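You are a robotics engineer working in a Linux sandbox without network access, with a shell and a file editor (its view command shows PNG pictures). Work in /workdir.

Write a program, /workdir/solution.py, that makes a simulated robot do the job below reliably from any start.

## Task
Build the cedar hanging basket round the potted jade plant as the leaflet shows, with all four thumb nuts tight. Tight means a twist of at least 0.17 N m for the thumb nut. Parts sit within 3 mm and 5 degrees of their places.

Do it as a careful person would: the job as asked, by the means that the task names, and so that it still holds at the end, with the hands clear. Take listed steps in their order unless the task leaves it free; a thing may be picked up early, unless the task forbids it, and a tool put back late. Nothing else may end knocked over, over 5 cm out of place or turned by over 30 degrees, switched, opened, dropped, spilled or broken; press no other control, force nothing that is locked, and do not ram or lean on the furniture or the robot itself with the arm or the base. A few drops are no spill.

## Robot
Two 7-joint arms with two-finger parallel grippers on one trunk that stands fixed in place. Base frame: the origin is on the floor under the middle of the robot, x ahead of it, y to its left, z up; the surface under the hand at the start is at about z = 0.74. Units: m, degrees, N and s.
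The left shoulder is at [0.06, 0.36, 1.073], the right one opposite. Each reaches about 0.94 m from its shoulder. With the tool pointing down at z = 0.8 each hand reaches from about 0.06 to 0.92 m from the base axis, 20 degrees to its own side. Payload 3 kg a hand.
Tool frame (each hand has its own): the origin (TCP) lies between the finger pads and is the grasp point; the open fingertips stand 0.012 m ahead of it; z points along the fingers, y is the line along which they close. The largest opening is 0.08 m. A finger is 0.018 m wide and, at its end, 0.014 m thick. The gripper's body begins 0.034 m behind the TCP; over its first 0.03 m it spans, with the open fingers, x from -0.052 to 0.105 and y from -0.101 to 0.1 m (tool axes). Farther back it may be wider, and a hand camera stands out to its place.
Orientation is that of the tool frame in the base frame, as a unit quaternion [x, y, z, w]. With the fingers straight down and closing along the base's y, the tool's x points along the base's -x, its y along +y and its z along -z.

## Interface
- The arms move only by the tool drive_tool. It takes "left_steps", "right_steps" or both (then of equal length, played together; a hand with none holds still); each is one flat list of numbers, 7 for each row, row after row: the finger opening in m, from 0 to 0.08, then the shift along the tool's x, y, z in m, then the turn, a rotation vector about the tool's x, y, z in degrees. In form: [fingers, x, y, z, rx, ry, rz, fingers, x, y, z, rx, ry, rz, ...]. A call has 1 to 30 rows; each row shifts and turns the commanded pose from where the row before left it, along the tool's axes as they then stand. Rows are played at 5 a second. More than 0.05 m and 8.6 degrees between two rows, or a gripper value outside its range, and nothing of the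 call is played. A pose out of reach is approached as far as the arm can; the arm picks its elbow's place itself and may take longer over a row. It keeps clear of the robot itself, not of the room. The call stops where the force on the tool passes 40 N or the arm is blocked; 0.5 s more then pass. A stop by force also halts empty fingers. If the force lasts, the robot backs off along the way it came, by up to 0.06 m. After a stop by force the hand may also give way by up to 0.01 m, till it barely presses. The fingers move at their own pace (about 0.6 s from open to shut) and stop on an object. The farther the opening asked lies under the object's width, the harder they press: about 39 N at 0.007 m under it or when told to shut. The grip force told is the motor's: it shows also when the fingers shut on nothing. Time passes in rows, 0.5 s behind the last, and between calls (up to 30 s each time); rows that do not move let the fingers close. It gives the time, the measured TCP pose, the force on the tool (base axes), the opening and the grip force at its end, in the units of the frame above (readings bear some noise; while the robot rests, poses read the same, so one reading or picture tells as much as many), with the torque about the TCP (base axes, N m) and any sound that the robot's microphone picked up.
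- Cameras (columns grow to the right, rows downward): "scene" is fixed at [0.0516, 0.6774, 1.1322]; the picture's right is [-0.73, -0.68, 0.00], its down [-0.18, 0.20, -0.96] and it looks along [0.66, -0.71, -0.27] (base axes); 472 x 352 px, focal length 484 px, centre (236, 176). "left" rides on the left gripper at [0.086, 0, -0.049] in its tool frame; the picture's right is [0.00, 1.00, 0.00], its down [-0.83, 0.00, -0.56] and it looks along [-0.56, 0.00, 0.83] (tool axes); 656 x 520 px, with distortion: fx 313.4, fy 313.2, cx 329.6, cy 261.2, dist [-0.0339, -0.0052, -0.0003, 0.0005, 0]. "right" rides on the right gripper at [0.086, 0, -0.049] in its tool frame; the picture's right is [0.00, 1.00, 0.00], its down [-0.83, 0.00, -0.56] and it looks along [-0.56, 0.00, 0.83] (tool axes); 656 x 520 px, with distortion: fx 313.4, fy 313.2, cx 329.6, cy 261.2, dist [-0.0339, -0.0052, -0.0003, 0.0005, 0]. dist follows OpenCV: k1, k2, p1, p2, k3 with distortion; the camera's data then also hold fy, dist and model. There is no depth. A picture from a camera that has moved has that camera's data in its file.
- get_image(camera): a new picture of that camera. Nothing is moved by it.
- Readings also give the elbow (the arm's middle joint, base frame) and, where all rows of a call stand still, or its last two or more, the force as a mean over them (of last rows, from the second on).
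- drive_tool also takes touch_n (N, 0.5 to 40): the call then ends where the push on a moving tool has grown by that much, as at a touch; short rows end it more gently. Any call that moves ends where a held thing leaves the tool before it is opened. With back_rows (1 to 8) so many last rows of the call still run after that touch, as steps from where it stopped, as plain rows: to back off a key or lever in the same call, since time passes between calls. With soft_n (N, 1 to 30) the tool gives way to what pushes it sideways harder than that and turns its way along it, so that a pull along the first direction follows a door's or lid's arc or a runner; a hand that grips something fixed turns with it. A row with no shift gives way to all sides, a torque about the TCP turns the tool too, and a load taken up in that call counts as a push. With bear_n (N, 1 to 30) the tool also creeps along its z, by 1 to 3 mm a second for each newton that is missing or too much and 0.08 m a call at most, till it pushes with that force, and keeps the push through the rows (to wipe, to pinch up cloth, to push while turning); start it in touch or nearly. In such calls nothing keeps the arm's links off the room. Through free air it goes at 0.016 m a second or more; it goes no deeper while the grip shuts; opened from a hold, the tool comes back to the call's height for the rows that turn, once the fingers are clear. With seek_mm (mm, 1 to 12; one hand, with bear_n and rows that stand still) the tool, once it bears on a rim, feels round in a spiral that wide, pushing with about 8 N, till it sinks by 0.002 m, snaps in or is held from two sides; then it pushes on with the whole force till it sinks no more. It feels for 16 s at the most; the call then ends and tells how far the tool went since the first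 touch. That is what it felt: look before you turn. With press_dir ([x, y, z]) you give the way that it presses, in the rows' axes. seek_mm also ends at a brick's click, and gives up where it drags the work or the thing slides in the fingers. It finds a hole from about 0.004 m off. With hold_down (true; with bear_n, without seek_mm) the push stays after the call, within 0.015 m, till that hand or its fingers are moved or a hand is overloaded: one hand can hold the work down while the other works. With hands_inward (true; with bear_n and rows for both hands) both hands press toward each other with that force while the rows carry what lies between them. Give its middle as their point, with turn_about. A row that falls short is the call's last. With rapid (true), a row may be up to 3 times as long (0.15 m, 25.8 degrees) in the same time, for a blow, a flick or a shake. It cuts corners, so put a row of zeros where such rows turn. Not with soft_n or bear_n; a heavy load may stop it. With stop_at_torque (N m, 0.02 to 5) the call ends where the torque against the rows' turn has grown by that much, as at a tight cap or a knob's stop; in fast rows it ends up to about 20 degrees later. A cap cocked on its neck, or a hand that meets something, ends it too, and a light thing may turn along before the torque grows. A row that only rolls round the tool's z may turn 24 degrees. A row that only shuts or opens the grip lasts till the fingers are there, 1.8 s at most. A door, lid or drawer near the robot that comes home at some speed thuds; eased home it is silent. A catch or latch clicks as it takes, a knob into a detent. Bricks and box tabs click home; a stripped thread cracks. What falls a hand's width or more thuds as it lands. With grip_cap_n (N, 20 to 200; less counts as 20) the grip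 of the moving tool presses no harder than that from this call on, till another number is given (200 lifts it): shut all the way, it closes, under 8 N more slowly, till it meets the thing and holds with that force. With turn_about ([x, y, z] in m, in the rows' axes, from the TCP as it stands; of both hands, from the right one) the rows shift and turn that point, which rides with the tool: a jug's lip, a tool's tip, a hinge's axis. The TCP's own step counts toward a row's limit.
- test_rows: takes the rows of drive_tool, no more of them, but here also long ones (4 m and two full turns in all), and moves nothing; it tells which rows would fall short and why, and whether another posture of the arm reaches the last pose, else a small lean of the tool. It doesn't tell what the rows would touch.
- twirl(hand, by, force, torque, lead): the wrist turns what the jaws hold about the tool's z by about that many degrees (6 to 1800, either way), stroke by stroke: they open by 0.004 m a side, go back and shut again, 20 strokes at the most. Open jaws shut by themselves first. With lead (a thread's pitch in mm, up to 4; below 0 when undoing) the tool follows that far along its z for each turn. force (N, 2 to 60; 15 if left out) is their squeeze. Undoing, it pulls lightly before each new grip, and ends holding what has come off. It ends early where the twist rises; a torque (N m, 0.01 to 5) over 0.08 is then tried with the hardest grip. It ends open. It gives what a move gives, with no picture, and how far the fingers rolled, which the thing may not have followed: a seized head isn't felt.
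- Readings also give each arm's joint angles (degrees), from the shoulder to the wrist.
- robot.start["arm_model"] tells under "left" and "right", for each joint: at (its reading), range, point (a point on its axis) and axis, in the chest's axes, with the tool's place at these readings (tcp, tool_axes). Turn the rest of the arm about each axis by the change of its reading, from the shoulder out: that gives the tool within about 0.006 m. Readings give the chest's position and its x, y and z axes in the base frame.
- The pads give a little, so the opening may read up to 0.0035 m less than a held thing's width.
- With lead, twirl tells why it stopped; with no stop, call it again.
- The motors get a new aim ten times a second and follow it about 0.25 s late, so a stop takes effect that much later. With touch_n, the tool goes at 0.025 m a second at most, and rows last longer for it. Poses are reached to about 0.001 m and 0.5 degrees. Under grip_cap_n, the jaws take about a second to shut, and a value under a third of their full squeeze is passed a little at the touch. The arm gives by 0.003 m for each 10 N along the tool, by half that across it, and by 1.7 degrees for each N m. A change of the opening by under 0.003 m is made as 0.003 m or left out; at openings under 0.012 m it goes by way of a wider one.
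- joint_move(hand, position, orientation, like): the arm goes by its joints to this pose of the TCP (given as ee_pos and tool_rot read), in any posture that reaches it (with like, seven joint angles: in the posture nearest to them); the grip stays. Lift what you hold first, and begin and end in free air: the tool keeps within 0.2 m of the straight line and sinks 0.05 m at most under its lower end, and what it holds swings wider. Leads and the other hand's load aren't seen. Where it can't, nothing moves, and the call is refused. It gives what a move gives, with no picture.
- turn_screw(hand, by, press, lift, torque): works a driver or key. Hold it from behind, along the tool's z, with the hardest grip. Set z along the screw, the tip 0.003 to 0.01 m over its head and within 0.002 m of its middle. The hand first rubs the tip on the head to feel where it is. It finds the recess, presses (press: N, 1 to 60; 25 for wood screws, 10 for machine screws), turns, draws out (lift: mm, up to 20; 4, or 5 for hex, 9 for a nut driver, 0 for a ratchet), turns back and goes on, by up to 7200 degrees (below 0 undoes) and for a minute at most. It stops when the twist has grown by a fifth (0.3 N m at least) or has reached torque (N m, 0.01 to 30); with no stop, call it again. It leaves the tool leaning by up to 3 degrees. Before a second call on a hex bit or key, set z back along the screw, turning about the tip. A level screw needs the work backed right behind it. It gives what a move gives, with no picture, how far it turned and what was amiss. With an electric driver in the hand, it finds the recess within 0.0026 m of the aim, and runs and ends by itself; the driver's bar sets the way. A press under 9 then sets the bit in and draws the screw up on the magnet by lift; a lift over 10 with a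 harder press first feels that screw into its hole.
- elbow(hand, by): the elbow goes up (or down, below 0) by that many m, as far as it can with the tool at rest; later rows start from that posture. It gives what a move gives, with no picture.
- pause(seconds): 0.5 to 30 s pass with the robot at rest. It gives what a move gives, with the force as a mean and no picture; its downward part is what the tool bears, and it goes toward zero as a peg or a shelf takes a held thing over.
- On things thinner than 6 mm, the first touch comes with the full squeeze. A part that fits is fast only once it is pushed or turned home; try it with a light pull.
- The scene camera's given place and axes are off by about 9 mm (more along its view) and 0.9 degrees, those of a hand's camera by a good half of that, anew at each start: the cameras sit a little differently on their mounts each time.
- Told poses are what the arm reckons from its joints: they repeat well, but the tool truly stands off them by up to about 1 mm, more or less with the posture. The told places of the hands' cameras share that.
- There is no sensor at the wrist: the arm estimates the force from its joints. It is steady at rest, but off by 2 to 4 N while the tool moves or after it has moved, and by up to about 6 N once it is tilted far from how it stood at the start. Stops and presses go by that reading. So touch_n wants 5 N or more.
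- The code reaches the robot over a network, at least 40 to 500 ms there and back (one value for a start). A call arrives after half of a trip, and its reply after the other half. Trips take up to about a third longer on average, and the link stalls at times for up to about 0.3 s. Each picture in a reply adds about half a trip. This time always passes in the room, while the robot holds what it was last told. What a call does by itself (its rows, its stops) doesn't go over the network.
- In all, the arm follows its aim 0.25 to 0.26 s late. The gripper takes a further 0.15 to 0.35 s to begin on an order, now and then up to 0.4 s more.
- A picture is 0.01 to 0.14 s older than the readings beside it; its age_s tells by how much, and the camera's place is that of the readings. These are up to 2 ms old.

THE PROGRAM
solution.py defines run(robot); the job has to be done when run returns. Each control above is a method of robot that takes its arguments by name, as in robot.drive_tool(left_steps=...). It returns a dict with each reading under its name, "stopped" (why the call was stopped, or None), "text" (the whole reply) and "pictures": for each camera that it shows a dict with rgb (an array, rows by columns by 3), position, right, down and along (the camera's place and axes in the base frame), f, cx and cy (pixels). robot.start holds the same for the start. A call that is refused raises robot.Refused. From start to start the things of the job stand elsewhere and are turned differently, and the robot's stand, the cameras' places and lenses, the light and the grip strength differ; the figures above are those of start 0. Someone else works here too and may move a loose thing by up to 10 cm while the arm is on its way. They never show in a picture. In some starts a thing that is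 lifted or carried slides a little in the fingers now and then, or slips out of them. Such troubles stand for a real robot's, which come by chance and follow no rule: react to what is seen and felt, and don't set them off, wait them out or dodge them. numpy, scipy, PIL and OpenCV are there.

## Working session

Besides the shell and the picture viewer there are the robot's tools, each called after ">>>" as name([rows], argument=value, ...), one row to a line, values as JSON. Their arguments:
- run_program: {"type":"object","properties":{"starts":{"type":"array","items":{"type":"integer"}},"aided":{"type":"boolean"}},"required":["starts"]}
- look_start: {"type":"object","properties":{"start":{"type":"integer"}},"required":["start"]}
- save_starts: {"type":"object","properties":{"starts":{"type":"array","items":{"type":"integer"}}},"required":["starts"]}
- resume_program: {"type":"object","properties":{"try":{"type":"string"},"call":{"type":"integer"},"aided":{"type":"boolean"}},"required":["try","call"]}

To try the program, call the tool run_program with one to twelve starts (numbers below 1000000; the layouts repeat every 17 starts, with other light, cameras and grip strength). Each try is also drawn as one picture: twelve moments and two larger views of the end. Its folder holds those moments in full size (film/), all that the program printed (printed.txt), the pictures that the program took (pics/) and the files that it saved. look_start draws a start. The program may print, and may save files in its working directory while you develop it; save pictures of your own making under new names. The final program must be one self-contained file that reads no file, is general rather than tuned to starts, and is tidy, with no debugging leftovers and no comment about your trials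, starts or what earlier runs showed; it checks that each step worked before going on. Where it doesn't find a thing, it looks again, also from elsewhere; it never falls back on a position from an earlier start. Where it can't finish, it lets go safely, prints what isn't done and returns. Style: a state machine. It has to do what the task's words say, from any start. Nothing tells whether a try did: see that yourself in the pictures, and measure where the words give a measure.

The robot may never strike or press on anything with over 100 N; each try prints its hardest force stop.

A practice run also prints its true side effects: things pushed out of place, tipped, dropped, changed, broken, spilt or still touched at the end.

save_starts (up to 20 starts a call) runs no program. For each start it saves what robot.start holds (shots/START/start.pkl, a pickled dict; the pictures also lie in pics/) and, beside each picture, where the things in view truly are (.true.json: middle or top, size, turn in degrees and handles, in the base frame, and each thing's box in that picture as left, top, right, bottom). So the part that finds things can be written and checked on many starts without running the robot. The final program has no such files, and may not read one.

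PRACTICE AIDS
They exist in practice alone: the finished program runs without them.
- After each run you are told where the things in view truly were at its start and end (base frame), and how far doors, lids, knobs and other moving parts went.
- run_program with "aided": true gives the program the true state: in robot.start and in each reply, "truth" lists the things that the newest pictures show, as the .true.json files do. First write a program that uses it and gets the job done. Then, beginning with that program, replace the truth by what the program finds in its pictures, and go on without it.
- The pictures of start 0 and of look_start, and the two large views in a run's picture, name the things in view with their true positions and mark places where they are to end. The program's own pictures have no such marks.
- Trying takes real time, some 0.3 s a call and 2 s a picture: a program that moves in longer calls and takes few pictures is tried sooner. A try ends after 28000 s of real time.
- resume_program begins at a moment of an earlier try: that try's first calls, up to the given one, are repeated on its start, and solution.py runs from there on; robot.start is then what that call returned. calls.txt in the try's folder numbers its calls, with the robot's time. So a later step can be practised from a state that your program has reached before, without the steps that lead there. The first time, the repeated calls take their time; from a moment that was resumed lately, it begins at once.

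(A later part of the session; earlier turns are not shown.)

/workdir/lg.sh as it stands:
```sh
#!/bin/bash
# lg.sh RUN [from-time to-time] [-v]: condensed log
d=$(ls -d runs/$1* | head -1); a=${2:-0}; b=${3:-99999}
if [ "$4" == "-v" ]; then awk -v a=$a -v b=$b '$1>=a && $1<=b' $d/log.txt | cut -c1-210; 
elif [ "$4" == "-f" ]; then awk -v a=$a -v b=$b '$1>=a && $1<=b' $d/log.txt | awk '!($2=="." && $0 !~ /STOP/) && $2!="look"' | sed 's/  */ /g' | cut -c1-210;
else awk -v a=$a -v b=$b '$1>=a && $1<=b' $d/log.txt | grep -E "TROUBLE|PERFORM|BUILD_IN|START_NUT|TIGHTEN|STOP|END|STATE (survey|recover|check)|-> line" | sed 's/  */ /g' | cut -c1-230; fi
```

>>> run_program(starts=[0,10,8,15,9,11], aided=true)

```text
start 0: the program ran to its end; ended at 1237 s after 670 calls; force stops 0; side effects: none; picture: runs/029_start0/film.png
truly, at the start (base frame, m): basket floor middle [0.718, -0.114, 0.793], turned 3.0 degrees; cedar slat middle [0.529, 0.09, 0.75], turned -86.0 degrees; cedar slat middle [0.611, 0.162, 0.75], turned -102.0 degrees; cedar slat middle [0.678, 0.122, 0.75], turned -91.0 degrees; cedar slat middle [0.718, 0.131, 0.75], turned -89.0 degrees; cedar slat middle [0.767, 0.15, 0.75], turned -83.0 degrees; cedar slat middle [0.818, 0.152, 0.75], turned -89.0 degrees; potted jade plant middle [0.654, -0.299, 0.818], turned -93.0 degrees; basket hanger middle [0.881, -0.422, 0.862], turned -178.0 degrees; thumb nut middle [0.456, 0.113, 0.748], turned 46.0 degrees; thumb nut middle [0.582, -0.051, 0.748], turned -173.0 degrees; thumb nut middle [0.525, -0.182, 0.748], turned 112.0 degrees; thumb nut middle [0.536, -0.289, 0.748], turned 25.0 degrees; young elephant ear middle [0.59, 0.461, 0.872], turned 0.0 degrees; young money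 tree middle [0.705, 0.46, 0.856], turned 0.0 degrees; nursery pack middle [0.705, 0.47, 0.777], turned -90.0 degrees
truly, at the end (base frame, m): basket floor middle [0.509, -0.079, 0.793], turned -5.0 degrees; cedar slat middle [0.515, 0.001, 0.782], turned -5.0 degrees; cedar slat middle [0.502, -0.159, 0.782], turned 175.0 degrees; cedar slat middle [0.429, -0.073, 0.802], turned -95.0 degrees; cedar slat middle [0.516, 0.001, 0.822], turned -5.0 degrees; cedar slat middle [0.588, -0.085, 0.802], turned -95.0 degrees; cedar slat middle [0.503, -0.159, 0.822], turned 175.0 degrees; potted jade plant middle [0.509, -0.08, 0.83], turned -4.0 degrees; basket hanger middle [0.509, -0.08, 0.953], turned 176.0 degrees; thumb nut middle [0.456, 0.113, 0.748], turned 46.0 degrees; thumb nut middle [0.391, 0.06, 0.748], turned -173.0 degrees; thumb nut middle [0.48, -0.27, 0.748], turned 112.0 degrees; thumb nut middle [0.57, -0.24, 0.748], turned 46.0 degrees; moss pole middle [0.645, 0.588, 0.857], turned -90.0 degrees; watering stake middle [0.585, 0.588, 0.808], turned -90.0 degrees; young elephant ear middle [0.59, 0.461, 0.872], turned 0.0 degrees
Trouble (bring the basket's floor within reach): the right hand was stopped: stopped in row 6 (right hand): the held thing left the tool; the commanded pose is now the measured one
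Trouble (stack the slats): the left hand was stopped: stopped in row 8 (left hand): the held thing left the tool; the commanded pose is now the measured one
Trouble (stack the slats): the slat has slid in the hand
Trouble (stack the slats): the left hand was stopped: stopped in row 5 (left hand): the held thing left the tool; the commanded pose is now the measured one
Trouble (turn fallen parts the right way up): the slat is not where it should be
Trouble (put the nuts on and tighten them): the nut has slid in the hand
Trouble (put the nuts on and tighten them): the nut has slid in the hand
Not done: 3 x nut not built in
Not done: 4 x nut not tight

start 10: the program ran to its end; ended at 812 s after 390 calls; force stops 0; side effects: none; picture: runs/029_start10/film.png
truly, at the start (base frame, m): basket floor middle [0.704, -0.114, 0.793], turned 168.0 degrees; cedar slat middle [0.546, 0.203, 0.75], turned 91.0 degrees; cedar slat middle [0.446, 0.058, 0.75], turned 114.0 degrees; cedar slat middle [0.672, 0.14, 0.75], turned -93.0 degrees; cedar slat middle [0.732, 0.15, 0.75], turned -93.0 degrees; cedar slat middle [0.78, 0.122, 0.75], turned -90.0 degrees; cedar slat middle [0.826, 0.148, 0.75], turned -86.0 degrees; potted jade plant middle [0.512, -0.374, 0.818], turned 46.0 degrees; basket hanger middle [0.88, -0.435, 0.862], turned -89.0 degrees; thumb nut middle [0.615, 0.132, 0.748], turned 134.0 degrees; thumb nut middle [0.748, -0.304, 0.748], turned -12.0 degrees; thumb nut middle [0.492, -0.068, 0.748], turned 84.0 degrees; thumb nut middle [0.659, -0.287, 0.748], turned -41.0 degrees; young elephant ear middle [0.59, 0.461, 0.872], turned 0.0 degrees; young money tree middle [0.705, 0.46, 0.856], turned 0.0 degrees; nursery pack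 middle [0.705, 0.47, 0.777], turned -90.0 degrees
truly, at the end (base frame, m): basket floor middle [0.51, -0.059, 0.793], turned 180.0 degrees; cedar slat middle [0.51, -0.139, 0.782], turned 0.0 degrees; cedar slat middle [0.511, 0.02, 0.782], turned 180.0 degrees; cedar slat middle [0.502, -0.06, 0.782], turned 179.0 degrees; cedar slat middle [0.733, 0.151, 0.75], turned -93.0 degrees; cedar slat middle [0.78, 0.122, 0.75], turned -90.0 degrees; cedar slat middle [0.826, 0.148, 0.75], turned -86.0 degrees; potted jade plant middle [0.512, -0.374, 0.818], turned 46.0 degrees; basket hanger middle [0.88, -0.435, 0.862], turned -89.0 degrees; thumb nut middle [0.615, 0.132, 0.748], turned 134.0 degrees; thumb nut middle [0.748, -0.304, 0.748], turned -12.0 degrees; thumb nut middle [0.42, -0.24, 0.748], turned 84.0 degrees; thumb nut middle [0.659, -0.287, 0.748], turned -41.0 degrees; moss pole middle [0.645, 0.588, 0.857], turned -90.0 degrees; watering stake middle [0.585, 0.588, 0.808], turned -90.0 degrees; young elephant ear middle [0.59, 0.461, 0.872], turned 0.0 degrees
Trouble (stack the slats): the left hand was stopped: stopped in row 18 (left hand): the held thing left the tool; the commanded pose is now the measured one
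Trouble (find the parts): not found: slat
Trouble (find the parts): not found: slat
Trouble (stack the slats): the left hand was stopped: stopped in row 7 (left hand): the held thing left the tool; the commanded pose is now the measured one
Trouble (find the parts): not found: slat
Trouble (find the parts): not found: slat
Trouble (find the parts): not found: slat
Not done: 4 x slat not built in
Not done: 1 x plant not built in
Not done: 1 x hanger not built in
Not done: 4 x nut not built in
Not done: 4 x nut not tight

start 8: the program ran to its end; ended at 1941 s after 751 calls; force stops 0; side effects: none; picture: runs/029_start8/film.png
truly, at the start (base frame, m): basket floor middle [0.793, -0.178, 0.793], turned -88.0 degrees; cedar slat middle [0.767, -0.049, 0.75], turned -180.0 degrees; cedar slat middle [0.655, 0.196, 0.75], turned -92.0 degrees; cedar slat middle [0.519, -0.004, 0.75], turned -45.0 degrees; cedar slat middle [0.751, 0.105, 0.75], turned -82.0 degrees; cedar slat middle [0.834, 0.165, 0.75], turned 88.0 degrees; cedar slat middle [0.903, 0.092, 0.75], turned -87.0 degrees; potted jade plant middle [0.539, -0.403, 0.818], turned -114.0 degrees; basket hanger middle [0.807, -0.505, 0.862], turned 103.0 degrees; thumb nut middle [0.865, -0.36, 0.748], turned 56.0 degrees; thumb nut middle [0.632, -0.092, 0.748], turned -107.0 degrees; thumb nut middle [0.657, -0.269, 0.748], turned -59.0 degrees; thumb nut middle [0.625, -0.2, 0.748], turned 60.0 degrees; young elephant ear middle [0.64, 0.411, 0.872], turned 0.0 degrees; young money tree middle [0.755, 0.41, 0.856], turned 0.0 degrees; nursery pack middle [0.755, 0.42, 0.777], turned -90.0 degrees
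truly, at the end (base frame, m): basket floor middle [0.607, -0.076, 0.793], turned -99.0 degrees; cedar slat middle [0.596, -0.154, 0.802], turned 171.0 degrees; cedar slat middle [0.687, -0.088, 0.782], turned -98.0 degrees; cedar slat middle [0.529, -0.064, 0.782], turned -99.0 degrees; cedar slat middle [0.62, 0.003, 0.802], turned -9.0 degrees; cedar slat middle [0.687, -0.088, 0.822], turned 82.0 degrees; cedar slat middle [0.529, -0.063, 0.822], turned -99.0 degrees; potted jade plant middle [0.608, -0.076, 0.83], turned -97.0 degrees; basket hanger middle [0.608, -0.077, 0.953], turned 81.0 degrees; thumb nut middle [0.516, -0.143, 0.843], turned 22.0 degrees; thumb nut middle [0.699, -0.009, 0.843], turned -143.0 degrees; thumb nut middle [0.54, 0.015, 0.843], turned -100.0 degrees; thumb nut middle [0.674, -0.167, 0.843], turned 26.0 degrees; moss pole middle [0.695, 0.538, 0.857], turned -90.0 degrees; watering stake middle [0.635, 0.538, 0.808], turned -90.0 degrees; young elephant ear middle [0.64, 0.411, 0.872], turned 0.0 degrees
Trouble (stack the slats): no way to take the slat

start 15: the program ran to its end; ended at 1786 s after 717 calls; force stops 0; side effects: none; picture: runs/029_start15/film.png
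truly, at the start (base frame, m): basket floor middle [0.8, -0.18, 0.793], turned -90.0 degrees; cedar slat middle [0.619, 0.099, 0.75], turned -98.0 degrees; cedar slat middle [0.711, 0.086, 0.75], turned -87.0 degrees; cedar slat middle [0.483, -0.029, 0.75], turned 136.0 degrees; cedar slat middle [0.772, 0.118, 0.75], turned -92.0 degrees; cedar slat middle [0.836, 0.088, 0.75], turned -95.0 degrees; cedar slat middle [0.886, 0.085, 0.75], turned -91.0 degrees; potted jade plant middle [0.521, -0.238, 0.818], turned -47.0 degrees; basket hanger middle [0.792, -0.499, 0.862], turned 103.0 degrees; thumb nut middle [0.642, -0.13, 0.748], turned 27.0 degrees; thumb nut middle [0.696, -0.345, 0.748], turned 121.0 degrees; thumb nut middle [0.597, -0.393, 0.748], turned 103.0 degrees; thumb nut middle [0.635, -0.253, 0.748], turned -3.0 degrees; young elephant ear middle [0.64, 0.411, 0.872], turned 0.0 degrees; young money tree middle [0.755, 0.41, 0.856], turned 0.0 degrees
truly, at the end (base frame, m): basket floor middle [0.549, -0.136, 0.793], turned -103.0 degrees; cedar slat middle [0.471, -0.118, 0.782], turned -103.0 degrees; cedar slat middle [0.567, -0.059, 0.802], turned -13.0 degrees; cedar slat middle [0.628, -0.154, 0.782], turned 77.0 degrees; cedar slat middle [0.531, -0.214, 0.802], turned -13.0 degrees; cedar slat middle [0.471, -0.118, 0.822], turned -103.0 degrees; cedar slat middle [0.627, -0.154, 0.822], turned -103.0 degrees; potted jade plant middle [0.551, -0.137, 0.83], turned -102.0 degrees; basket hanger middle [0.55, -0.135, 0.953], turned 77.0 degrees; thumb nut middle [0.645, -0.076, 0.843], turned -16.0 degrees; thumb nut middle [0.453, -0.196, 0.843], turned 81.0 degrees; thumb nut middle [0.489, -0.04, 0.843], turned 60.0 degrees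; thumb nut middle [0.609, -0.232, 0.843], turned -30.0 degrees; moss pole middle [0.695, 0.538, 0.857], turned -90.0 degrees; watering stake middle [0.635, 0.538, 0.808], turned -90.0 degrees; young elephant ear middle [0.64, 0.411, 0.872], turned 0.0 degrees
Trouble (put the nuts on and tighten them): the nut is not where it should be

start 9: the program ran to its end; ended at 2064 s after 871 calls; force stops 0; side effects: none; picture: runs/029_start9/film.png
truly, at the start (base frame, m): basket floor middle [0.753, -0.099, 0.793], turned 91.0 degrees; cedar slat middle [0.56, 0.243, 0.75], turned 78.0 degrees; cedar slat middle [0.667, 0.13, 0.75], turned -96.0 degrees; cedar slat middle [0.455, 0.067, 0.75], turned -6.0 degrees; cedar slat middle [0.728, 0.169, 0.75], turned -95.0 degrees; cedar slat middle [0.782, 0.155, 0.75], turned -96.0 degrees; cedar slat middle [0.84, 0.14, 0.75], turned -83.0 degrees; potted jade plant middle [0.516, -0.292, 0.818], turned 86.0 degrees; basket hanger middle [0.858, -0.436, 0.862], turned 63.0 degrees; thumb nut middle [0.564, -0.042, 0.748], turned 171.0 degrees; thumb nut middle [0.658, -0.311, 0.748], turned 68.0 degrees; thumb nut middle [0.521, -0.159, 0.748], turned -15.0 degrees; thumb nut middle [0.615, -0.104, 0.748], turned -91.0 degrees; young elephant ear middle [0.59, 0.511, 0.872], turned 0.0 degrees; young money tree middle [0.705, 0.51, 0.856], turned 0.0 degrees; nursery pack middle [0.705, 0.52, 0.777], turned -90.0 degrees
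truly, at the end (base frame, m): basket floor middle [0.543, -0.038, 0.793], turned 84.0 degrees; cedar slat middle [0.534, -0.118, 0.802], turned -6.0 degrees; cedar slat middle [0.551, 0.042, 0.802], turned -6.0 degrees; cedar slat middle [0.463, -0.029, 0.782], turned -96.0 degrees; cedar slat middle [0.622, -0.046, 0.782], turned -96.0 degrees; cedar slat middle [0.622, -0.046, 0.822], turned -96.0 degrees; cedar slat middle [0.463, -0.03, 0.822], turned -96.0 degrees; potted jade plant middle [0.545, -0.038, 0.83], turned 85.0 degrees; basket hanger middle [0.543, -0.039, 0.953], turned -96.0 degrees; thumb nut middle [0.631, 0.033, 0.843], turned 124.0 degrees; thumb nut middle [0.614, -0.126, 0.843], turned 32.0 degrees; thumb nut middle [0.454, -0.109, 0.843], turned -67.0 degrees; thumb nut middle [0.472, 0.05, 0.843], turned -104.0 degrees; moss pole middle [0.645, 0.638, 0.857], turned -90.0 degrees; watering stake middle [0.585, 0.638, 0.808], turned -90.0 degrees; young elephant ear middle [0.59, 0.511, 0.872], turned 0.0 degrees
Trouble (bring the basket's floor within reach): the nut is not where it should be
Trouble (bring the basket's floor within reach): the left hand was stopped: stopped in row 6 (left hand): the held thing left the tool; the commanded pose is now the measured one
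Trouble (stack the slats): the slat has slid in the hand
Trouble (put the nuts on and tighten them): the nut has slid in the hand
Not done: 1 x plant not seen in its place

start 11: the program ran to its end; ended at 1781 s after 671 calls; force stops 0; side effects: none; picture: runs/029_start11/film.png
truly, at the start (base frame, m): basket floor middle [0.755, -0.105, 0.793], turned -86.0 degrees; cedar slat middle [0.462, -0.009, 0.75], turned 143.0 degrees; cedar slat middle [0.604, 0.043, 0.75], turned -84.0 degrees; cedar slat middle [0.674, 0.187, 0.75], turned 81.0 degrees; cedar slat middle [0.731, 0.135, 0.75], turned -88.0 degrees; cedar slat middle [0.79, 0.118, 0.75], turned -93.0 degrees; cedar slat middle [0.836, 0.177, 0.75], turned -90.0 degrees; potted jade plant middle [0.573, -0.301, 0.818], turned -99.0 degrees; basket hanger middle [0.8, -0.458, 0.862], turned -79.0 degrees; thumb nut middle [0.546, 0.159, 0.748], turned 52.0 degrees; thumb nut middle [0.48, -0.121, 0.748], turned 147.0 degrees; thumb nut middle [0.568, -0.134, 0.748], turned -169.0 degrees; thumb nut middle [0.598, -0.403, 0.748], turned -161.0 degrees; young elephant ear middle [0.59, 0.461, 0.872], turned 0.0 degrees; young money tree middle [0.705, 0.46, 0.856], turned 0.0 degrees; nursery pack middle [0.705, 0.47, 0.777], turned -90.0 degrees
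truly, at the end (base frame, m): basket floor middle [0.569, -0.062, 0.793], turned -93.0 degrees; cedar slat middle [0.573, 0.018, 0.802], turned 177.0 degrees; cedar slat middle [0.489, -0.058, 0.782], turned -92.0 degrees; cedar slat middle [0.566, -0.142, 0.802], turned -3.0 degrees; cedar slat middle [0.649, -0.066, 0.782], turned -93.0 degrees; cedar slat middle [0.649, -0.066, 0.822], turned -93.0 degrees; cedar slat middle [0.49, -0.058, 0.822], turned -93.0 degrees; potted jade plant middle [0.57, -0.064, 0.83], turned -91.0 degrees; basket hanger middle [0.569, -0.061, 0.953], turned -93.0 degrees; thumb nut middle [0.653, 0.014, 0.843], turned 19.0 degrees; thumb nut middle [0.645, -0.146, 0.843], turned 133.0 degrees; thumb nut middle [0.493, 0.022, 0.843], turned 106.0 degrees; thumb nut middle [0.485, -0.138, 0.843], turned 177.0 degrees; moss pole middle [0.645, 0.588, 0.857], turned -90.0 degrees; watering stake middle [0.585, 0.588, 0.808], turned -90.0 degrees; young elephant ear middle [0.59, 0.461, 0.872], turned 0.0 degrees
Trouble (bring the basket's floor within reach): the left hand was stopped: stopped in row 9 (left hand): the held thing left the tool; the commanded pose is now the measured one
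Not done: 1 x plant not seen in its place
```

```bash
cd /workdir; cp -r src /tmp/src_029; grep -c leant runs/029*/log.txt; for s in 0 10; do echo "== $s"; ./lg.sh 029_start$s/; done
```

```text
runs/029_start0/log.txt:0
runs/029_start10/log.txt:0
runs/029_start11/log.txt:53
runs/029_start15/log.txt:24
runs/029_start8/log.txt:0
runs/029_start9/log.txt:3
== 0
== 10awk: fatal: cannot open file `runs/029_start0/calls.txt/log.txt' for reading: Not a directory
awk: fatal: cannot open file `runs/029_start10/calls.txt/log.txt' for reading: Not a directory
```

View /workdir/runs/029_start9/film.png

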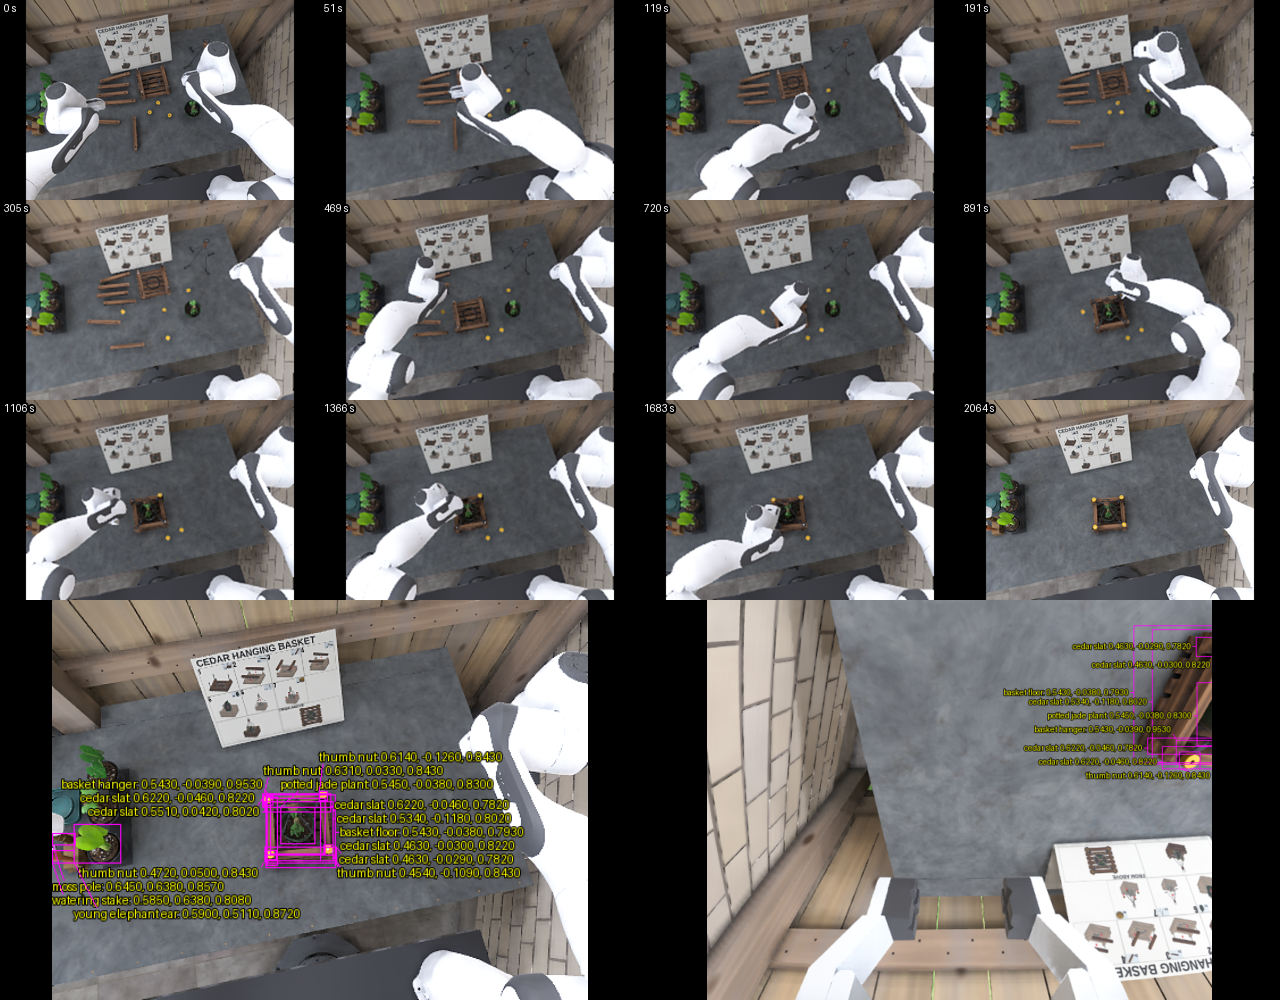

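```bash
cd /workdir; sed -i 's|^d=$(ls -d runs/$1\* . head -1)|d=$(ls -d runs/$1 runs/$1* 2>/dev/null \| head -1)|' lg.sh; head -3 lg.sh; for s in 11 15 9; do echo "== $s"; grep leant runs/029_start$s/log.txt | sed 's/  */ /g' | cut -c1-330 | awk 'NR<=3 || NR%12==0'; done; grep -ho "hardest press[^}]*" runs/029*/log.txt | sort | uniq -c
```

```text
#!/bin/bash
# lg.sh RUN [from-time to-time] [-v]: condensed log
d=$(ls -d runs/$1 runs/$1* 2>/dev/null | head -1); a=${2:-0}; b=${3:-99999}
== 11
 699.1 . 360 r [ 0.6498 -0.1388 0.8529] yaw 65.1 tilt 26.1 F [-0.6 3.2 2.5] Tz 0.11 w 0.024 g40 q [ 18 28 3 118 50 22 -90] el 0.02 {'the right forearm leant on something, up to 10 N': ''} 
 703.1 . 361 r [ 0.6502 -0.139 0.8519] yaw 130.5 tilt 26.1 F [0.6 0.4 1.5] Tz 0.27 w 0.024 g40 q [ 11 37 5 98 24 59 -131] el -0.00 {'the right forearm leant on something, up to 6 N': ''} 
 705.8 . 362 r [ 0.6502 -0.1388 0.8525] yaw 65.3 tilt 26.0 F [-0.6 3.5 3.8] Tz -0.17 w 0.024 g40 q [ 18 28 2 118 50 22 -90] el 0.02 {'the right forearm leant on something, up to 10 N': ''} 
 762.7 . 378 r [ 0.6504 -0.1392 0.8518] yaw 65.5 tilt 26.1 F [-0.4 1. 1.9] Tz -0.05 w 0.0238 g40 q [ 15 28 6 118 48 22 -89] el 0.01 {'the right forearm leant on something, up to 4 N': ''} 
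 817.6 . 394 r [ 0.6503 -0.1385 0.8522] yaw 65.3 tilt 25.9 F [-2.7 4.2 0.7] Tz -0.16 w 0.024 g40 q [ 14 28 6 118 46 21 -88] el 0.01 {'the right forearm leant on something, up to 6 N': ''} 
 860.3 . 406 r [ 0.6498 -0.1392 0.8528] yaw 65.3 tilt 26.0 F [-1.4 4.5 1.2] Tz -0.04 w 0.024 g40 q [ 12 28 9 119 45 20 -87] el 0.00 {'the right forearm leant on something, up to 6 N': ''} 
 902.7 . 418 r [ 0.65 -0.1388 0.8531] yaw 65.3 tilt 26.0 F [-2.3 5.8 4.5] Tz -0.08 w 0.024 g40 q [ 10 28 10 119 44 20 -86] el -0.00 {'the right forearm leant on something, up to 9 N': ''} 
== 15
 654.9 . 355 r [ 0.6146 -0.2324 0.8522] yaw 55.3 tilt 26.3 F [ 1.2 3.6 -0.1] Tz -0.09 w 0.0241 g37 q [-11 23 26 132 45 12 -88] el -0.02 {'the right forearm leant on something, up to 6 N': ''} 
 659.4 . 356 r [ 0.6153 -0.2322 0.8522] yaw 135.1 tilt 26.3 F [2.2 1.8 0.7] Tz 0.14 w 0.0241 g36 q [ -15 32 24 110 9 57 -134] el -0.05 {'the right forearm leant on something, up to 8 N': ''} 
 669.7 . 359 r [ 0.6142 -0.2325 0.8521] yaw 55.2 tilt 26.2 F [-0.1 3.9 0.8] Tz -0.07 w 0.0237 g35 q [-11 23 26 132 45 12 -88] el -0.02 {'the right forearm leant on something, up to 10 N': ''} 
 703.8 . 368 r [ 0.6145 -0.2327 0.8518] yaw 135.5 tilt 25.8 F [0.7 1.4 1.4] Tz 0.15 w 0.0241 g36 q [ -17 33 26 110 8 56 -133] el -0.06 {'the right forearm leant on something, up to 5 N': ''} 
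 834.6 . 404 r [ 0.6145 -0.2318 0.8517] yaw 135.2 tilt 26.0 F [1.7 2. 0.1] Tz 0.17 w 0.0244 g36 q [ -19 33 29 110 6 56 -132] el -0.06 {'the right forearm leant on something, up to 4 N': ''} 
== 9
 848.4 . 472 r [ 0.6294 -0.1196 0.8525] yaw 65.1 tilt 26.0 F [-2. -3.1 4.7] Tz -0.05 w 0.0246 g30 q [ 7 28 17 122 40 16 -82] el -0.01 {'the right forearm leant on something, up to 5 N': ''} 
 852.2 . 473 r [ 0.6293 -0.1191 0.8528] yaw 135.5 tilt 25.9 F [-0.5 0.3 -0.7] Tz 0.06 w 0.0239 g29 q [ 0 37 19 101 14 57 -127] el -0.04 {'the right forearm leant on something, up to 6 N': ''} 
 854.8 . 474 r [ 0.6293 -0.1196 0.8525] yaw 65.3 tilt 26.0 F [ 1.8 -1.5 0.7] Tz -0.22 w 0.0239 g29 q [ 8 28 16 122 42 16 -83] el -0.01 {'the right forearm leant on something, up to 4 N': ''} 
```

```bash
cd /workdir; for s in 11 15; do echo "== $s"; ./lg.sh 029_start$s | grep -v "STOP stopped" | cut -c1-150; done
```

```text
== 11
 0.0 STATE survey call 0
 71.0 PERFORM left BUILD slat [ 0.4625 -0.009 0.7498] yaw 143 -> [0.45 0.15 0.7498] yaw 143 open 0.032
 120.1 PERFORM right BUILD nut [ 0.481 -0.1211 0.7478] yaw 0 -> [ 0.42 -0.18 0.7478] yaw 0 open 0.035
 150.7 PERFORM right BUILD nut [ 0.5685 -0.1336 0.7478] yaw -0 -> [ 0.42 -0.12 0.7478] yaw -0 open 0.035
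 178.3 PERFORM left CARRY slat [0.6049 0.043 0.7498] yaw 96 -> [0.6 0.24 0.7498] yaw 96 open 0.032
 201.1 TROUBLE the left hand was stopped: stopped in row 9 (left hand): the held thing left the tool; the commanded pose is now the measured one | sit
 201.1 STATE recover call 100
 206.1 STATE survey call 103
 277.1 PERFORM right SLIDE floor [ 0.7549 -0.1051 0.7398] yaw -86 -> [ 0.57 -0.06 0.7398] yaw -90 open 0.032
 307.9 BUILD_IN left BUILD slat [0.6007 0.1926 0.7498] yaw 93 -> [ 0.4903 -0.0598 0.7817] yaw 90 open 0.032
 337.0 -> line_up [0.22 0.48 0. ]
 350.7 BUILD_IN left BUILD slat [0.7313 0.1355 0.7498] yaw 92 -> [ 0.6506 -0.0582 0.7821] yaw 90 open 0.032
 375.2 -> line_up [-0.32 -0.07 0. ]
 389.0 BUILD_IN left BUILD slat [0.4509 0.1501 0.7498] yaw 143 -> [0.5697 0.0215 0.8015] yaw -179 open 0.032
 412.5 -> line_up [ 0.08 -0.22 0. ]
 425.2 BUILD_IN left BUILD slat [0.6742 0.187 0.7498] yaw 81 -> [ 0.5713 -0.1384 0.802 ] yaw 0 open 0.032
 451.2 -> line_up [-0.09 -0.1 0. ]
 464.0 BUILD_IN left BUILD slat [0.7904 0.1181 0.7498] yaw 86 -> [ 0.6506 -0.0582 0.822 ] yaw 90 open 0.025
 490.2 -> line_up [0.01 0.17 0. ]
 502.3 PERFORM left RAKE slat [0.8367 0.1779 0.7498] yaw 90 -> [0.7967 0.1782 0.7498] yaw 90 open 0.060
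 519.4 BUILD_IN left BUILD slat [0.7997 0.1776 0.7499] yaw 91 -> [ 0.4907 -0.0593 0.8218] yaw 91 open 0.032
 545.4 -> line_up [ 0.13 -0.01 0. ]
 557.1 BUILD_IN right BUILD plant [ 0.6268 -0.323 0.7398] yaw -101 -> [ 0.5709 -0.0583 0.7519] yaw -90 open 0.040
 584.0 -> line_up [-0.05 -0.24 0. ]
 617.4 BUILD_IN right BUILD hanger [ 0.8006 -0.4583 0.7398] yaw 101 -> [ 0.5705 -0.0592 0.8314] yaw 90 open 0.030
 641.2 -> line_up [-0.01 -0.27 0. ]
 651.1 START_NUT right BUILD nut [ 0.4199 -0.1792 0.7478] yaw 0 -> [ 0.6511 -0.1388 0.8437] yaw 18 open 0.035
 677.8 -> line_up [0.06 0.01 0. ]
 685.5 TIGHTEN [ 0.651 -0.1391 0.8485]
 954.4 START_NUT left BUILD nut [0.5461 0.1588 0.7478] yaw -0 -> [0.6507 0.0209 0.8422] yaw -3 open 0.035
 983.3 -> line_up [ 0.29 -0.14 0. ]
 991.0 TIGHTEN [0.6512 0.0189 0.8479]
 1220.3 START_NUT right BUILD nut [ 0.4205 -0.1194 0.7478] yaw 0 -> [0.4915 0.0214 0.8421] yaw -46 open 0.035
 1248.3 -> line_up [-0.08 -0.15 0. ]
 1256.0 TIGHTEN [0.4924 0.0212 0.8474]
 1495.7 START_NUT right BUILD nut [ 0.5987 -0.4035 0.7478] yaw 0 -> [ 0.486 -0.1378 0.8431] yaw 8 open 0.035
 1523.1 -> line_up [-0.06 -0.17 0. ]
 1530.4 TIGHTEN [ 0.4862 -0.1371 0.8476]
 1756.0 STATE check call 662
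 1781.0 END cpu 56
== 15
 0.0 STATE survey call 0
 64.8 PERFORM left BUILD slat [ 0.4836 -0.0291 0.7501] yaw 136 -> [0.48 0.09 0.7501] yaw 136 open 0.032
 117.5 PERFORM right BUILD plant [ 0.5213 -0.237 0.7401] yaw -48 -> [ 0.48 -0.42 0.7401] yaw -48 open 0.040
 144.0 PERFORM right BUILD nut [ 0.6353 -0.2523 0.7481] yaw -0 -> [ 0.63 -0.33 0.7481] yaw -0 open 0.035
 170.5 PERFORM right BUILD nut [ 0.6417 -0.1288 0.7481] yaw -0 -> [0.45 0.03 0.7481] yaw -0 open 0.035
 200.1 PERFORM right SLIDE floor [ 0.8004 -0.1789 0.7401] yaw -90 -> [ 0.55 -0.14 0.7401] yaw -100 open 0.032
 222.2 BUILD_IN left BUILD slat [0.6196 0.0993 0.7501] yaw 82 -> [ 0.4708 -0.1266 0.7822] yaw 80 open 0.032
 246.7 -> line_up [-0.36 -0.43 0. ]
 259.5 BUILD_IN right BUILD slat [0.4808 0.0894 0.7501] yaw 135 -> [ 0.6297 -0.1536 0.7824] yaw 80 open 0.032
 289.1 -> line_up [-0.1 0.07 0. ]
 301.9 BUILD_IN left BUILD slat [0.7119 0.087 0.7501] yaw 93 -> [ 0.5631 -0.0618 0.8018] yaw 170 open 0.032
 329.1 -> line_up [ 0.14 -0.16 0. ]
 341.2 BUILD_IN left BUILD slat [0.773 0.119 0.7501] yaw 88 -> [ 0.5374 -0.2193 0.8024] yaw 170 open 0.032
 370.2 -> line_up [-0.11 0.07 0. ]
 381.8 PERFORM left RAKE slat [0.8373 0.0892 0.7501] yaw 85 -> [0.7975 0.0928 0.7501] yaw 85 open 0.060
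 399.3 PERFORM left RAKE slat [0.7902 0.0886 0.7507] yaw 99 -> [0.7507 0.0825 0.7507] yaw 99 open 0.060
 419.6 BUILD_IN left BUILD slat [0.7533 0.0828 0.7504] yaw 99 -> [ 0.4724 -0.1276 0.8223] yaw 80 open 0.032
 441.8 -> line_up [-0.22 0.16 0. ]
 452.6 PERFORM left RAKE slat [0.8873 0.0858 0.7501] yaw 89 -> [0.8173 0.0869 0.7501] yaw 89 open 0.050
 471.3 PERFORM left CARRY slat [0.8344 0.0773 0.7509] yaw 119 -> [0.69 0.06 0.7501] yaw 119 open 0.032
 495.6 BUILD_IN right BUILD slat [0.6894 0.0603 0.7501] yaw 118 -> [ 0.6298 -0.1535 0.8226] yaw 80 open 0.032
 523.4 -> line_up [-0.38 -0.41 0. ]
 534.6 BUILD_IN right BUILD plant [ 0.4808 -0.4197 0.7401] yaw -48 -> [ 0.5498 -0.1405 0.752 ] yaw -100 open 0.040
 555.0 -> line_up [-0.25 -0.4 0. ]
 571.2 BUILD_IN right BUILD hanger [ 0.7925 -0.4982 0.7401] yaw 103 -> [ 0.5498 -0.14 0.832 ] yaw 80 open 0.030
 598.3 -> line_up [0.13 0.16 0. ]
 607.2 START_NUT right BUILD nut [ 0.6308 -0.3313 0.7481] yaw -0 -> [ 0.6152 -0.2327 0.8438] yaw 10 open 0.035
 631.2 -> line_up [0.12 0.07 0. ]
 642.2 TIGHTEN [ 0.6145 -0.2318 0.8486]
 878.7 START_NUT left BUILD nut [0.4496 0.0296 0.7481] yaw -0 -> [ 0.6434 -0.0746 0.8427] yaw -8 open 0.035
 912.1 -> line_up [-0.02 0.27 0. ]
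 923.0 TIGHTEN [ 0.6453 -0.0741 0.8488]
 1156.0 START_NUT right BUILD nut [ 0.5972 -0.3924 0.7481] yaw 0 -> [ 0.49 -0.0401 0.8426] yaw -12 open 0.035
 1187.2 -> line_up [ 0.18 -0.22 0. ]
 1194.3 TIGHTEN [ 0.4895 -0.0401 0.848 ]
 1414.0 START_NUT right BUILD nut [ 0.6962 -0.3438 0.7481] yaw -0 -> [ 0.4544 -0.1951 0.8435] yaw -3 open 0.035
 1444.1 -> line_up [0.06 0.24 0. ]
 1451.0 TIGHTEN [ 0.4539 -0.1951 0.8483]
 1457.6 TROUBLE the nut is not where it should be | nuts:2198 tighten:2012 reach_for:1796 locate:1745
 1457.6 STATE recover call 613
 1461.5 STATE survey call 615
 1532.0 TIGHTEN [ 0.4534 -0.1953 0.8488]
 1764.2 STATE check call 710
 1785.9 END cpu 60
```

```bash
cd /workdir; for s in 0 10 9 8; do echo "== $s"; ./lg.sh 029_start$s | grep -v -E "STOP stopped|line_up|STATE recover" | sed 's/the commanded pose is now the measured one//; s/ open 0.0..//; s/0\.74[0-9]*\]/]/g' | cut -c1-190; done
```

```text
== 0
 0.0 STATE survey call 0
 65.0 PERFORM right BUILD nut [ 0.5246 -0.1822 ] yaw -0 -> [ 0.48 -0.27 ] yaw -0
 110.3 PERFORM right BUILD slat [0.529 0.0899 ] yaw 94 -> [0.51 0.18 ] yaw 94
 124.4 TROUBLE the right hand was stopped: stopped in row 6 (right hand): the held thing left the tool;  | site:2174 perform:1849 set_down:1830 travel:1737 follow_route:1724 go:1045
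 129.0 STATE survey call 66
 198.1 PERFORM left BUILD nut [ 0.5826 -0.0506 ] yaw -0 -> [0.39 0.06 ] yaw -0
 237.5 PERFORM right SLIDE floor [ 0.7178 -0.1146 0.7393] yaw 3 -> [ 0.51 -0.08 0.7393] yaw -5
 264.5 BUILD_IN left BUILD slat [0.5186 0.1371 ] yaw 93 -> [0.5151 0.0009 0.7819] yaw 175
 305.2 BUILD_IN left BUILD slat [0.6113 0.1617 ] yaw 78 -> [ 0.5014 -0.1589 0.7808] yaw -5
 338.8 BUILD_IN left BUILD slat [0.7678 0.1498 ] yaw 97 -> [ 0.5884 -0.0855 0.8011] yaw 85
 373.2 BUILD_IN left BUILD slat [0.6781 0.1222 ] yaw 89 -> [ 0.429 -0.0724 0.8009] yaw 85
 405.4 BUILD_IN left BUILD slat [0.718 0.1311 ] yaw 91 -> [0.5149 0.0014 0.8214] yaw 175
 425.7 STATE survey call 227
 490.4 PERFORM right CARRY slat [0.7761 0.1362 ] yaw 79 -> [0.69 0.06 0.8393] yaw -117
 522.7 PERFORM left CARRY slat [0.6908 0.0597 0.8393] yaw -117 -> [0.6 0.12 ] yaw -150
 562.1 BUILD_IN left BUILD slat [0.6006 0.1198 ] yaw -150 -> [0.5151 0.0007 0.8214] yaw 175
 591.8 PERFORM left RAKE slat [0.8187 0.1517 ] yaw 91 -> [0.7687 0.151 ] yaw 91
 607.9 BUILD_IN left BUILD slat [0.7712 0.1501 ] yaw 91 -> [ 0.5015 -0.1587 0.8213] yaw 175
 620.5 TROUBLE the slat has slid in the hand | slats:2186 build:2182 build_in:1939 take:1814 watch:1770
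 633.5 STATE survey call 345
 700.9 BUILD_IN left BUILD slat [0.7812 0.1496 ] yaw 92 -> [ 0.502 -0.1587 0.8213] yaw 175
 731.5 STATE survey call 397
 796.1 PERFORM left CARRY slat [0.801 0.1485 ] yaw 92 -> [0.6 0.15 0.8393] yaw -174
 836.8 PERFORM left CARRY slat [0.5997 0.1508 0.8393] yaw -174 -> [0.6 0.15 ] yaw 30
 848.0 TROUBLE the slat is not where it should be | upright:2167 perform:1848 take:1807 reach_for:1796 locate:1745
 851.9 STATE survey call 458
 919.0 PERFORM left CARRY slat [0.5996 0.1496 0.8391] yaw -175 -> [0.6 0.15 ] yaw 30
 962.6 BUILD_IN left BUILD slat [0.6007 0.1496 ] yaw 30 -> [ 0.502 -0.1586 0.8213] yaw -5
 996.7 BUILD_IN right BUILD plant [ 0.6543 -0.2991 0.7393] yaw -95 -> [ 0.5091 -0.0789 0.7514] yaw -5
 1053.2 BUILD_IN right BUILD hanger [ 0.881 -0.4224 0.7393] yaw 2 -> [ 0.5085 -0.0789 0.8322] yaw -5
 1087.2 START_NUT right BUILD nut [ 0.5365 -0.29 ] yaw -0 -> [ 0.5818 -0.1649 0.8439] yaw 15
 1125.0 STATE survey call 608
 1194.4 START_NUT right BUILD nut [ 0.5701 -0.2404 ] yaw 16 -> [ 0.5819 -0.1651 0.843 ] yaw 15
 1236.9 END cpu 90
== 10
 0.0 STATE survey call 0
 70.2 PERFORM right BUILD slat [0.4451 0.058 ] yaw 114 -> [0.45 0.18 ] yaw 114
 117.5 PERFORM right BUILD nut [ 0.4922 -0.0677 ] yaw 0 -> [ 0.42 -0.24 ] yaw 0
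 146.3 PERFORM right SLIDE floor [ 0.7045 -0.1139 0.7393] yaw -12 -> [ 0.51 -0.06 0.7393] yaw 0
 170.7 BUILD_IN left BUILD slat [0.4499 0.1803 ] yaw 114 -> [0.5108 0.0207 0.7819] yaw 180
 213.9 BUILD_IN left BUILD slat [0.6712 0.1405 ] yaw 87 -> [ 0.5094 -0.1388 0.7806] yaw -0
 239.0 STATE survey call 123
 317.4 TROUBLE not found: slat | survey:2152
 317.4 STATE survey call 165
 402.6 TROUBLE not found: slat | survey:2152
 402.6 STATE survey call 203
 486.2 BUILD_IN left BUILD slat [0.5454 0.203 ] yaw 91 -> [ 0.5101 -0.139 0.7806] yaw -0
 539.0 BUILD_IN left BUILD slat [0.7319 0.1502 ] yaw 87 -> [ 0.5906 -0.0578 0.8003] yaw 90
 555.0 TROUBLE the left hand was stopped: stopped in row 7 (left hand): the held thing left the tool;  | slats:2186 build:2182 build_in:1939 take:1813 go:1045
 560.1 STATE survey call 274
 629.7 TROUBLE not found: slat | survey:2152
 629.7 STATE survey call 311
 715.2 TROUBLE not found: slat | survey:2152
 715.2 STATE survey call 350
 799.2 TROUBLE not found: slat | survey:2152
 811.9 END cpu 81
== 9
 0.0 STATE survey call 0
 63.1 PERFORM right BUILD slat [0.4553 0.0676 0.7506] yaw 174 -> [0.39 0.12 0.7506] yaw 84
 107.2 PERFORM left BUILD nut [ 0.5213 -0.1584 ] yaw -0 -> [ 0.42 -0.21 ] yaw -0
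 123.3 TROUBLE the nut is not where it should be | site:2174 perform:1848 take:1807 reach_for:1796 locate:1745
 127.1 STATE survey call 64
 191.2 PERFORM right BUILD nut [ 0.5486 -0.1139 ] yaw -0 -> [ 0.39 -0.12 ] yaw -0
 222.9 PERFORM left BUILD nut [ 0.5641 -0.0417 ] yaw -0 -> [0.6 0.12 ] yaw -0
 253.8 PERFORM left BUILD nut [ 0.6145 -0.1039 ] yaw -0 -> [ 0.42 -0.21 ] yaw -0
 268.7 TROUBLE the left hand was stopped: stopped in row 6 (left hand): the held thing left the tool;  | site:2174 perform:1849 set_down:1830 travel:1737 follow_route:1724 go:1045
 273.3 STATE survey call 146
 341.1 PERFORM left BUILD nut [ 0.5611 -0.1331 ] yaw -0 -> [ 0.42 -0.21 ] yaw -0
 375.7 PERFORM left BUILD slat [0.667 0.1307 0.7506] yaw 84 -> [0.48 0.21 0.7506] yaw 84
 402.1 PERFORM right SLIDE floor [ 0.7528 -0.0983 ] yaw -89 -> [ 0.55 -0.04 ] yaw -90
 426.9 BUILD_IN left BUILD slat [0.3906 0.1206 0.7506] yaw 84 -> [ 0.4689 -0.0414 0.7828] yaw 91
 465.6 BUILD_IN left BUILD slat [0.7279 0.1692 0.7506] yaw 85 -> [ 0.6293 -0.0403 0.7822] yaw 91
 494.4 TROUBLE the slat has slid in the hand | slats:2186 build:2182 build_in:1942 <genexpr>:1942 lower:1927 watch:1770
 499.2 STATE survey call 271
 563.2 BUILD_IN left BUILD slat [0.48 0.2097 0.7506] yaw 84 -> [0.548 0.0393 0.8025] yaw -180
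 605.3 BUILD_IN left BUILD slat [0.5598 0.2436 0.7506] yaw 78 -> [ 0.5498 -0.1211 0.8022] yaw 0
 637.4 BUILD_IN left BUILD slat [0.7822 0.1556 0.7506] yaw 84 -> [ 0.629 -0.0405 0.8223] yaw 90
 669.7 PERFORM left RAKE slat [0.8402 0.1407 0.7506] yaw 97 -> [0.7806 0.1336 0.7506] yaw 97
 686.5 PERFORM left RAKE slat [0.7885 0.1311 0.7505] yaw 107 -> [0.7598 0.1225 0.7505] yaw 107
 700.7 BUILD_IN left BUILD slat [0.7739 0.1259 0.7505] yaw 115 -> [ 0.469 -0.0417 0.8224] yaw 90
 733.1 BUILD_IN right BUILD plant [ 0.5155 -0.2911 ] yaw -88 -> [ 0.5492 -0.0412 0.7527] yaw -90
 773.1 BUILD_IN right BUILD hanger [ 0.8575 -0.4362 ] yaw 63 -> [ 0.5487 -0.041 0.8329] yaw -90
 808.4 START_NUT right BUILD nut [ 0.6575 -0.3106 ] yaw -0 -> [ 0.6291 -0.1202 0.845 ] yaw 5
 836.5 TIGHTEN [ 0.6293 -0.1203 0.8496]
 1094.8 START_NUT left BUILD nut [0.6002 0.1206 ] yaw -0 -> [0.6307 0.0411 0.8442] yaw -1
 1132.3 STATE survey call 571
 1197.0 START_NUT left BUILD nut [0.6306 0.1216 ] yaw -1 -> [0.6305 0.0411 0.8442] yaw -1
 1237.6 TIGHTEN [0.6298 0.0406 0.849 ]
 1518.1 START_NUT left BUILD nut [ 0.42 -0.2099 ] yaw -0 -> [0.4713 0.0507 0.8431] yaw 25
 1554.8 TIGHTEN [0.4719 0.0497 0.8488]
 1792.1 START_NUT right BUILD nut [ 0.3899 -0.1201 ] yaw 0 -> [ 0.4556 -0.1078 0.8438] yaw -16
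 1827.4 TIGHTEN [ 0.4552 -0.1077 0.849 ]
 2042.7 STATE check call 864
 2063.8 END cpu 78
== 8
 0.0 STATE survey call 0
 70.9 PERFORM left BUILD slat [ 0.5181 -0.0039 ] yaw 135 -> [0.51 0.15 ] yaw 135
 122.3 PERFORM right BUILD nut [ 0.6244 -0.1995 ] yaw 0 -> [ 0.69 -0.33 ] yaw 0
 153.8 PERFORM right BUILD nut [ 0.632 -0.0917 ] yaw -0 -> [0.57 0.18 ] yaw -0
 182.2 PERFORM right BUILD nut [ 0.6567 -0.2681 ] yaw -0 -> [ 0.75 -0.33 ] yaw -0
 213.3 PERFORM right SLIDE floor [ 0.793 -0.1779 0.7394] yaw -88 -> [ 0.51 -0.06 0.7394] yaw -95
 239.2 PERFORM right BUILD slat [ 0.7665 -0.0489 ] yaw 0 -> [ 0.78 -0.21 ] yaw 0
 271.2 BUILD_IN left BUILD slat [0.5101 0.1496 ] yaw 135 -> [ 0.43 -0.0523 0.7811] yaw 85
 314.0 BUILD_IN left BUILD slat [0.6549 0.1959 ] yaw 88 -> [ 0.5899 -0.0672 0.782 ] yaw 85
 352.9 BUILD_IN right BUILD slat [ 0.7803 -0.2102 ] yaw 0 -> [ 0.5026 -0.1395 0.8014] yaw -5
 397.4 BUILD_IN left BUILD slat [0.7509 0.1049 ] yaw 98 -> [0.5166 0.0193 0.8011] yaw 175
 440.5 PERFORM left RAKE slat [0.8345 0.1652 ] yaw 88 -> [0.8045 0.1662 ] yaw 88
 456.9 BUILD_IN left BUILD slat [0.807 0.1662 ] yaw 88 -> [ 0.59 -0.0672 0.8222] yaw 85
 492.3 PERFORM left RAKE slat [0.9037 0.0924 ] yaw 93 -> [0.8338 0.0888 ] yaw 93
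 510.7 TROUBLE no way to take the slat | slats:2186 build:2181 toward:1526
 515.1 STATE survey call 258
 589.1 PERFORM right SLIDE floor [ 0.5098 -0.0598 0.74 ] yaw -95 -> [ 0.61 -0.08 0.7394] yaw -95
 615.9 PERFORM left RAKE slat [0.8625 0.0866 ] yaw 115 -> [0.7989 0.0573 ] yaw 115
 640.6 PERFORM left CARRY slat [0.8277 0.0677 0.75 ] yaw 136 -> [0.75 0.12 ] yaw 136
 667.9 PERFORM left CARRY slat [0.75 0.1189 ] yaw 135 -> [0.75 0.15 ] yaw 135
 690.4 BUILD_IN left BUILD slat [0.7506 0.1507 ] yaw 136 -> [ 0.5311 -0.0707 0.821 ] yaw 84
 728.8 BUILD_IN right BUILD plant [ 0.5387 -0.4025 0.7394] yaw -108 -> [ 0.6111 -0.0776 0.7522] yaw -96
 771.4 BUILD_IN right BUILD hanger [ 0.8069 -0.5048 0.7394] yaw 103 -> [ 0.6104 -0.0778 0.8311] yaw 84
 806.5 START_NUT right BUILD nut [ 0.6899 -0.3307 ] yaw 0 -> [ 0.6822 -0.1651 0.8427] yaw -1
 837.9 TIGHTEN [ 0.682 -0.1649 0.8484]
 1093.3 START_NUT left BUILD nut [0.5704 0.1798 ] yaw -0 -> [ 0.6961 -0.0037 0.8418] yaw -0
 1131.7 TIGHTEN [ 0.698 -0.0051 0.8484]
 1379.7 START_NUT right BUILD nut [ 0.7484 -0.3296 ] yaw -0 -> [0.5388 0.0152 0.8433] yaw -11
 1417.4 TIGHTEN [0.54 0.0143 0.8466]
 1647.6 START_NUT right BUILD nut [ 0.8636 -0.3592 ] yaw -0 -> [ 0.516 -0.1427 0.8429] yaw 2
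 1686.4 TIGHTEN [ 0.516 -0.1429 0.8482]
 1918.2 STATE check call 744
 1940.7 END cpu 66
```

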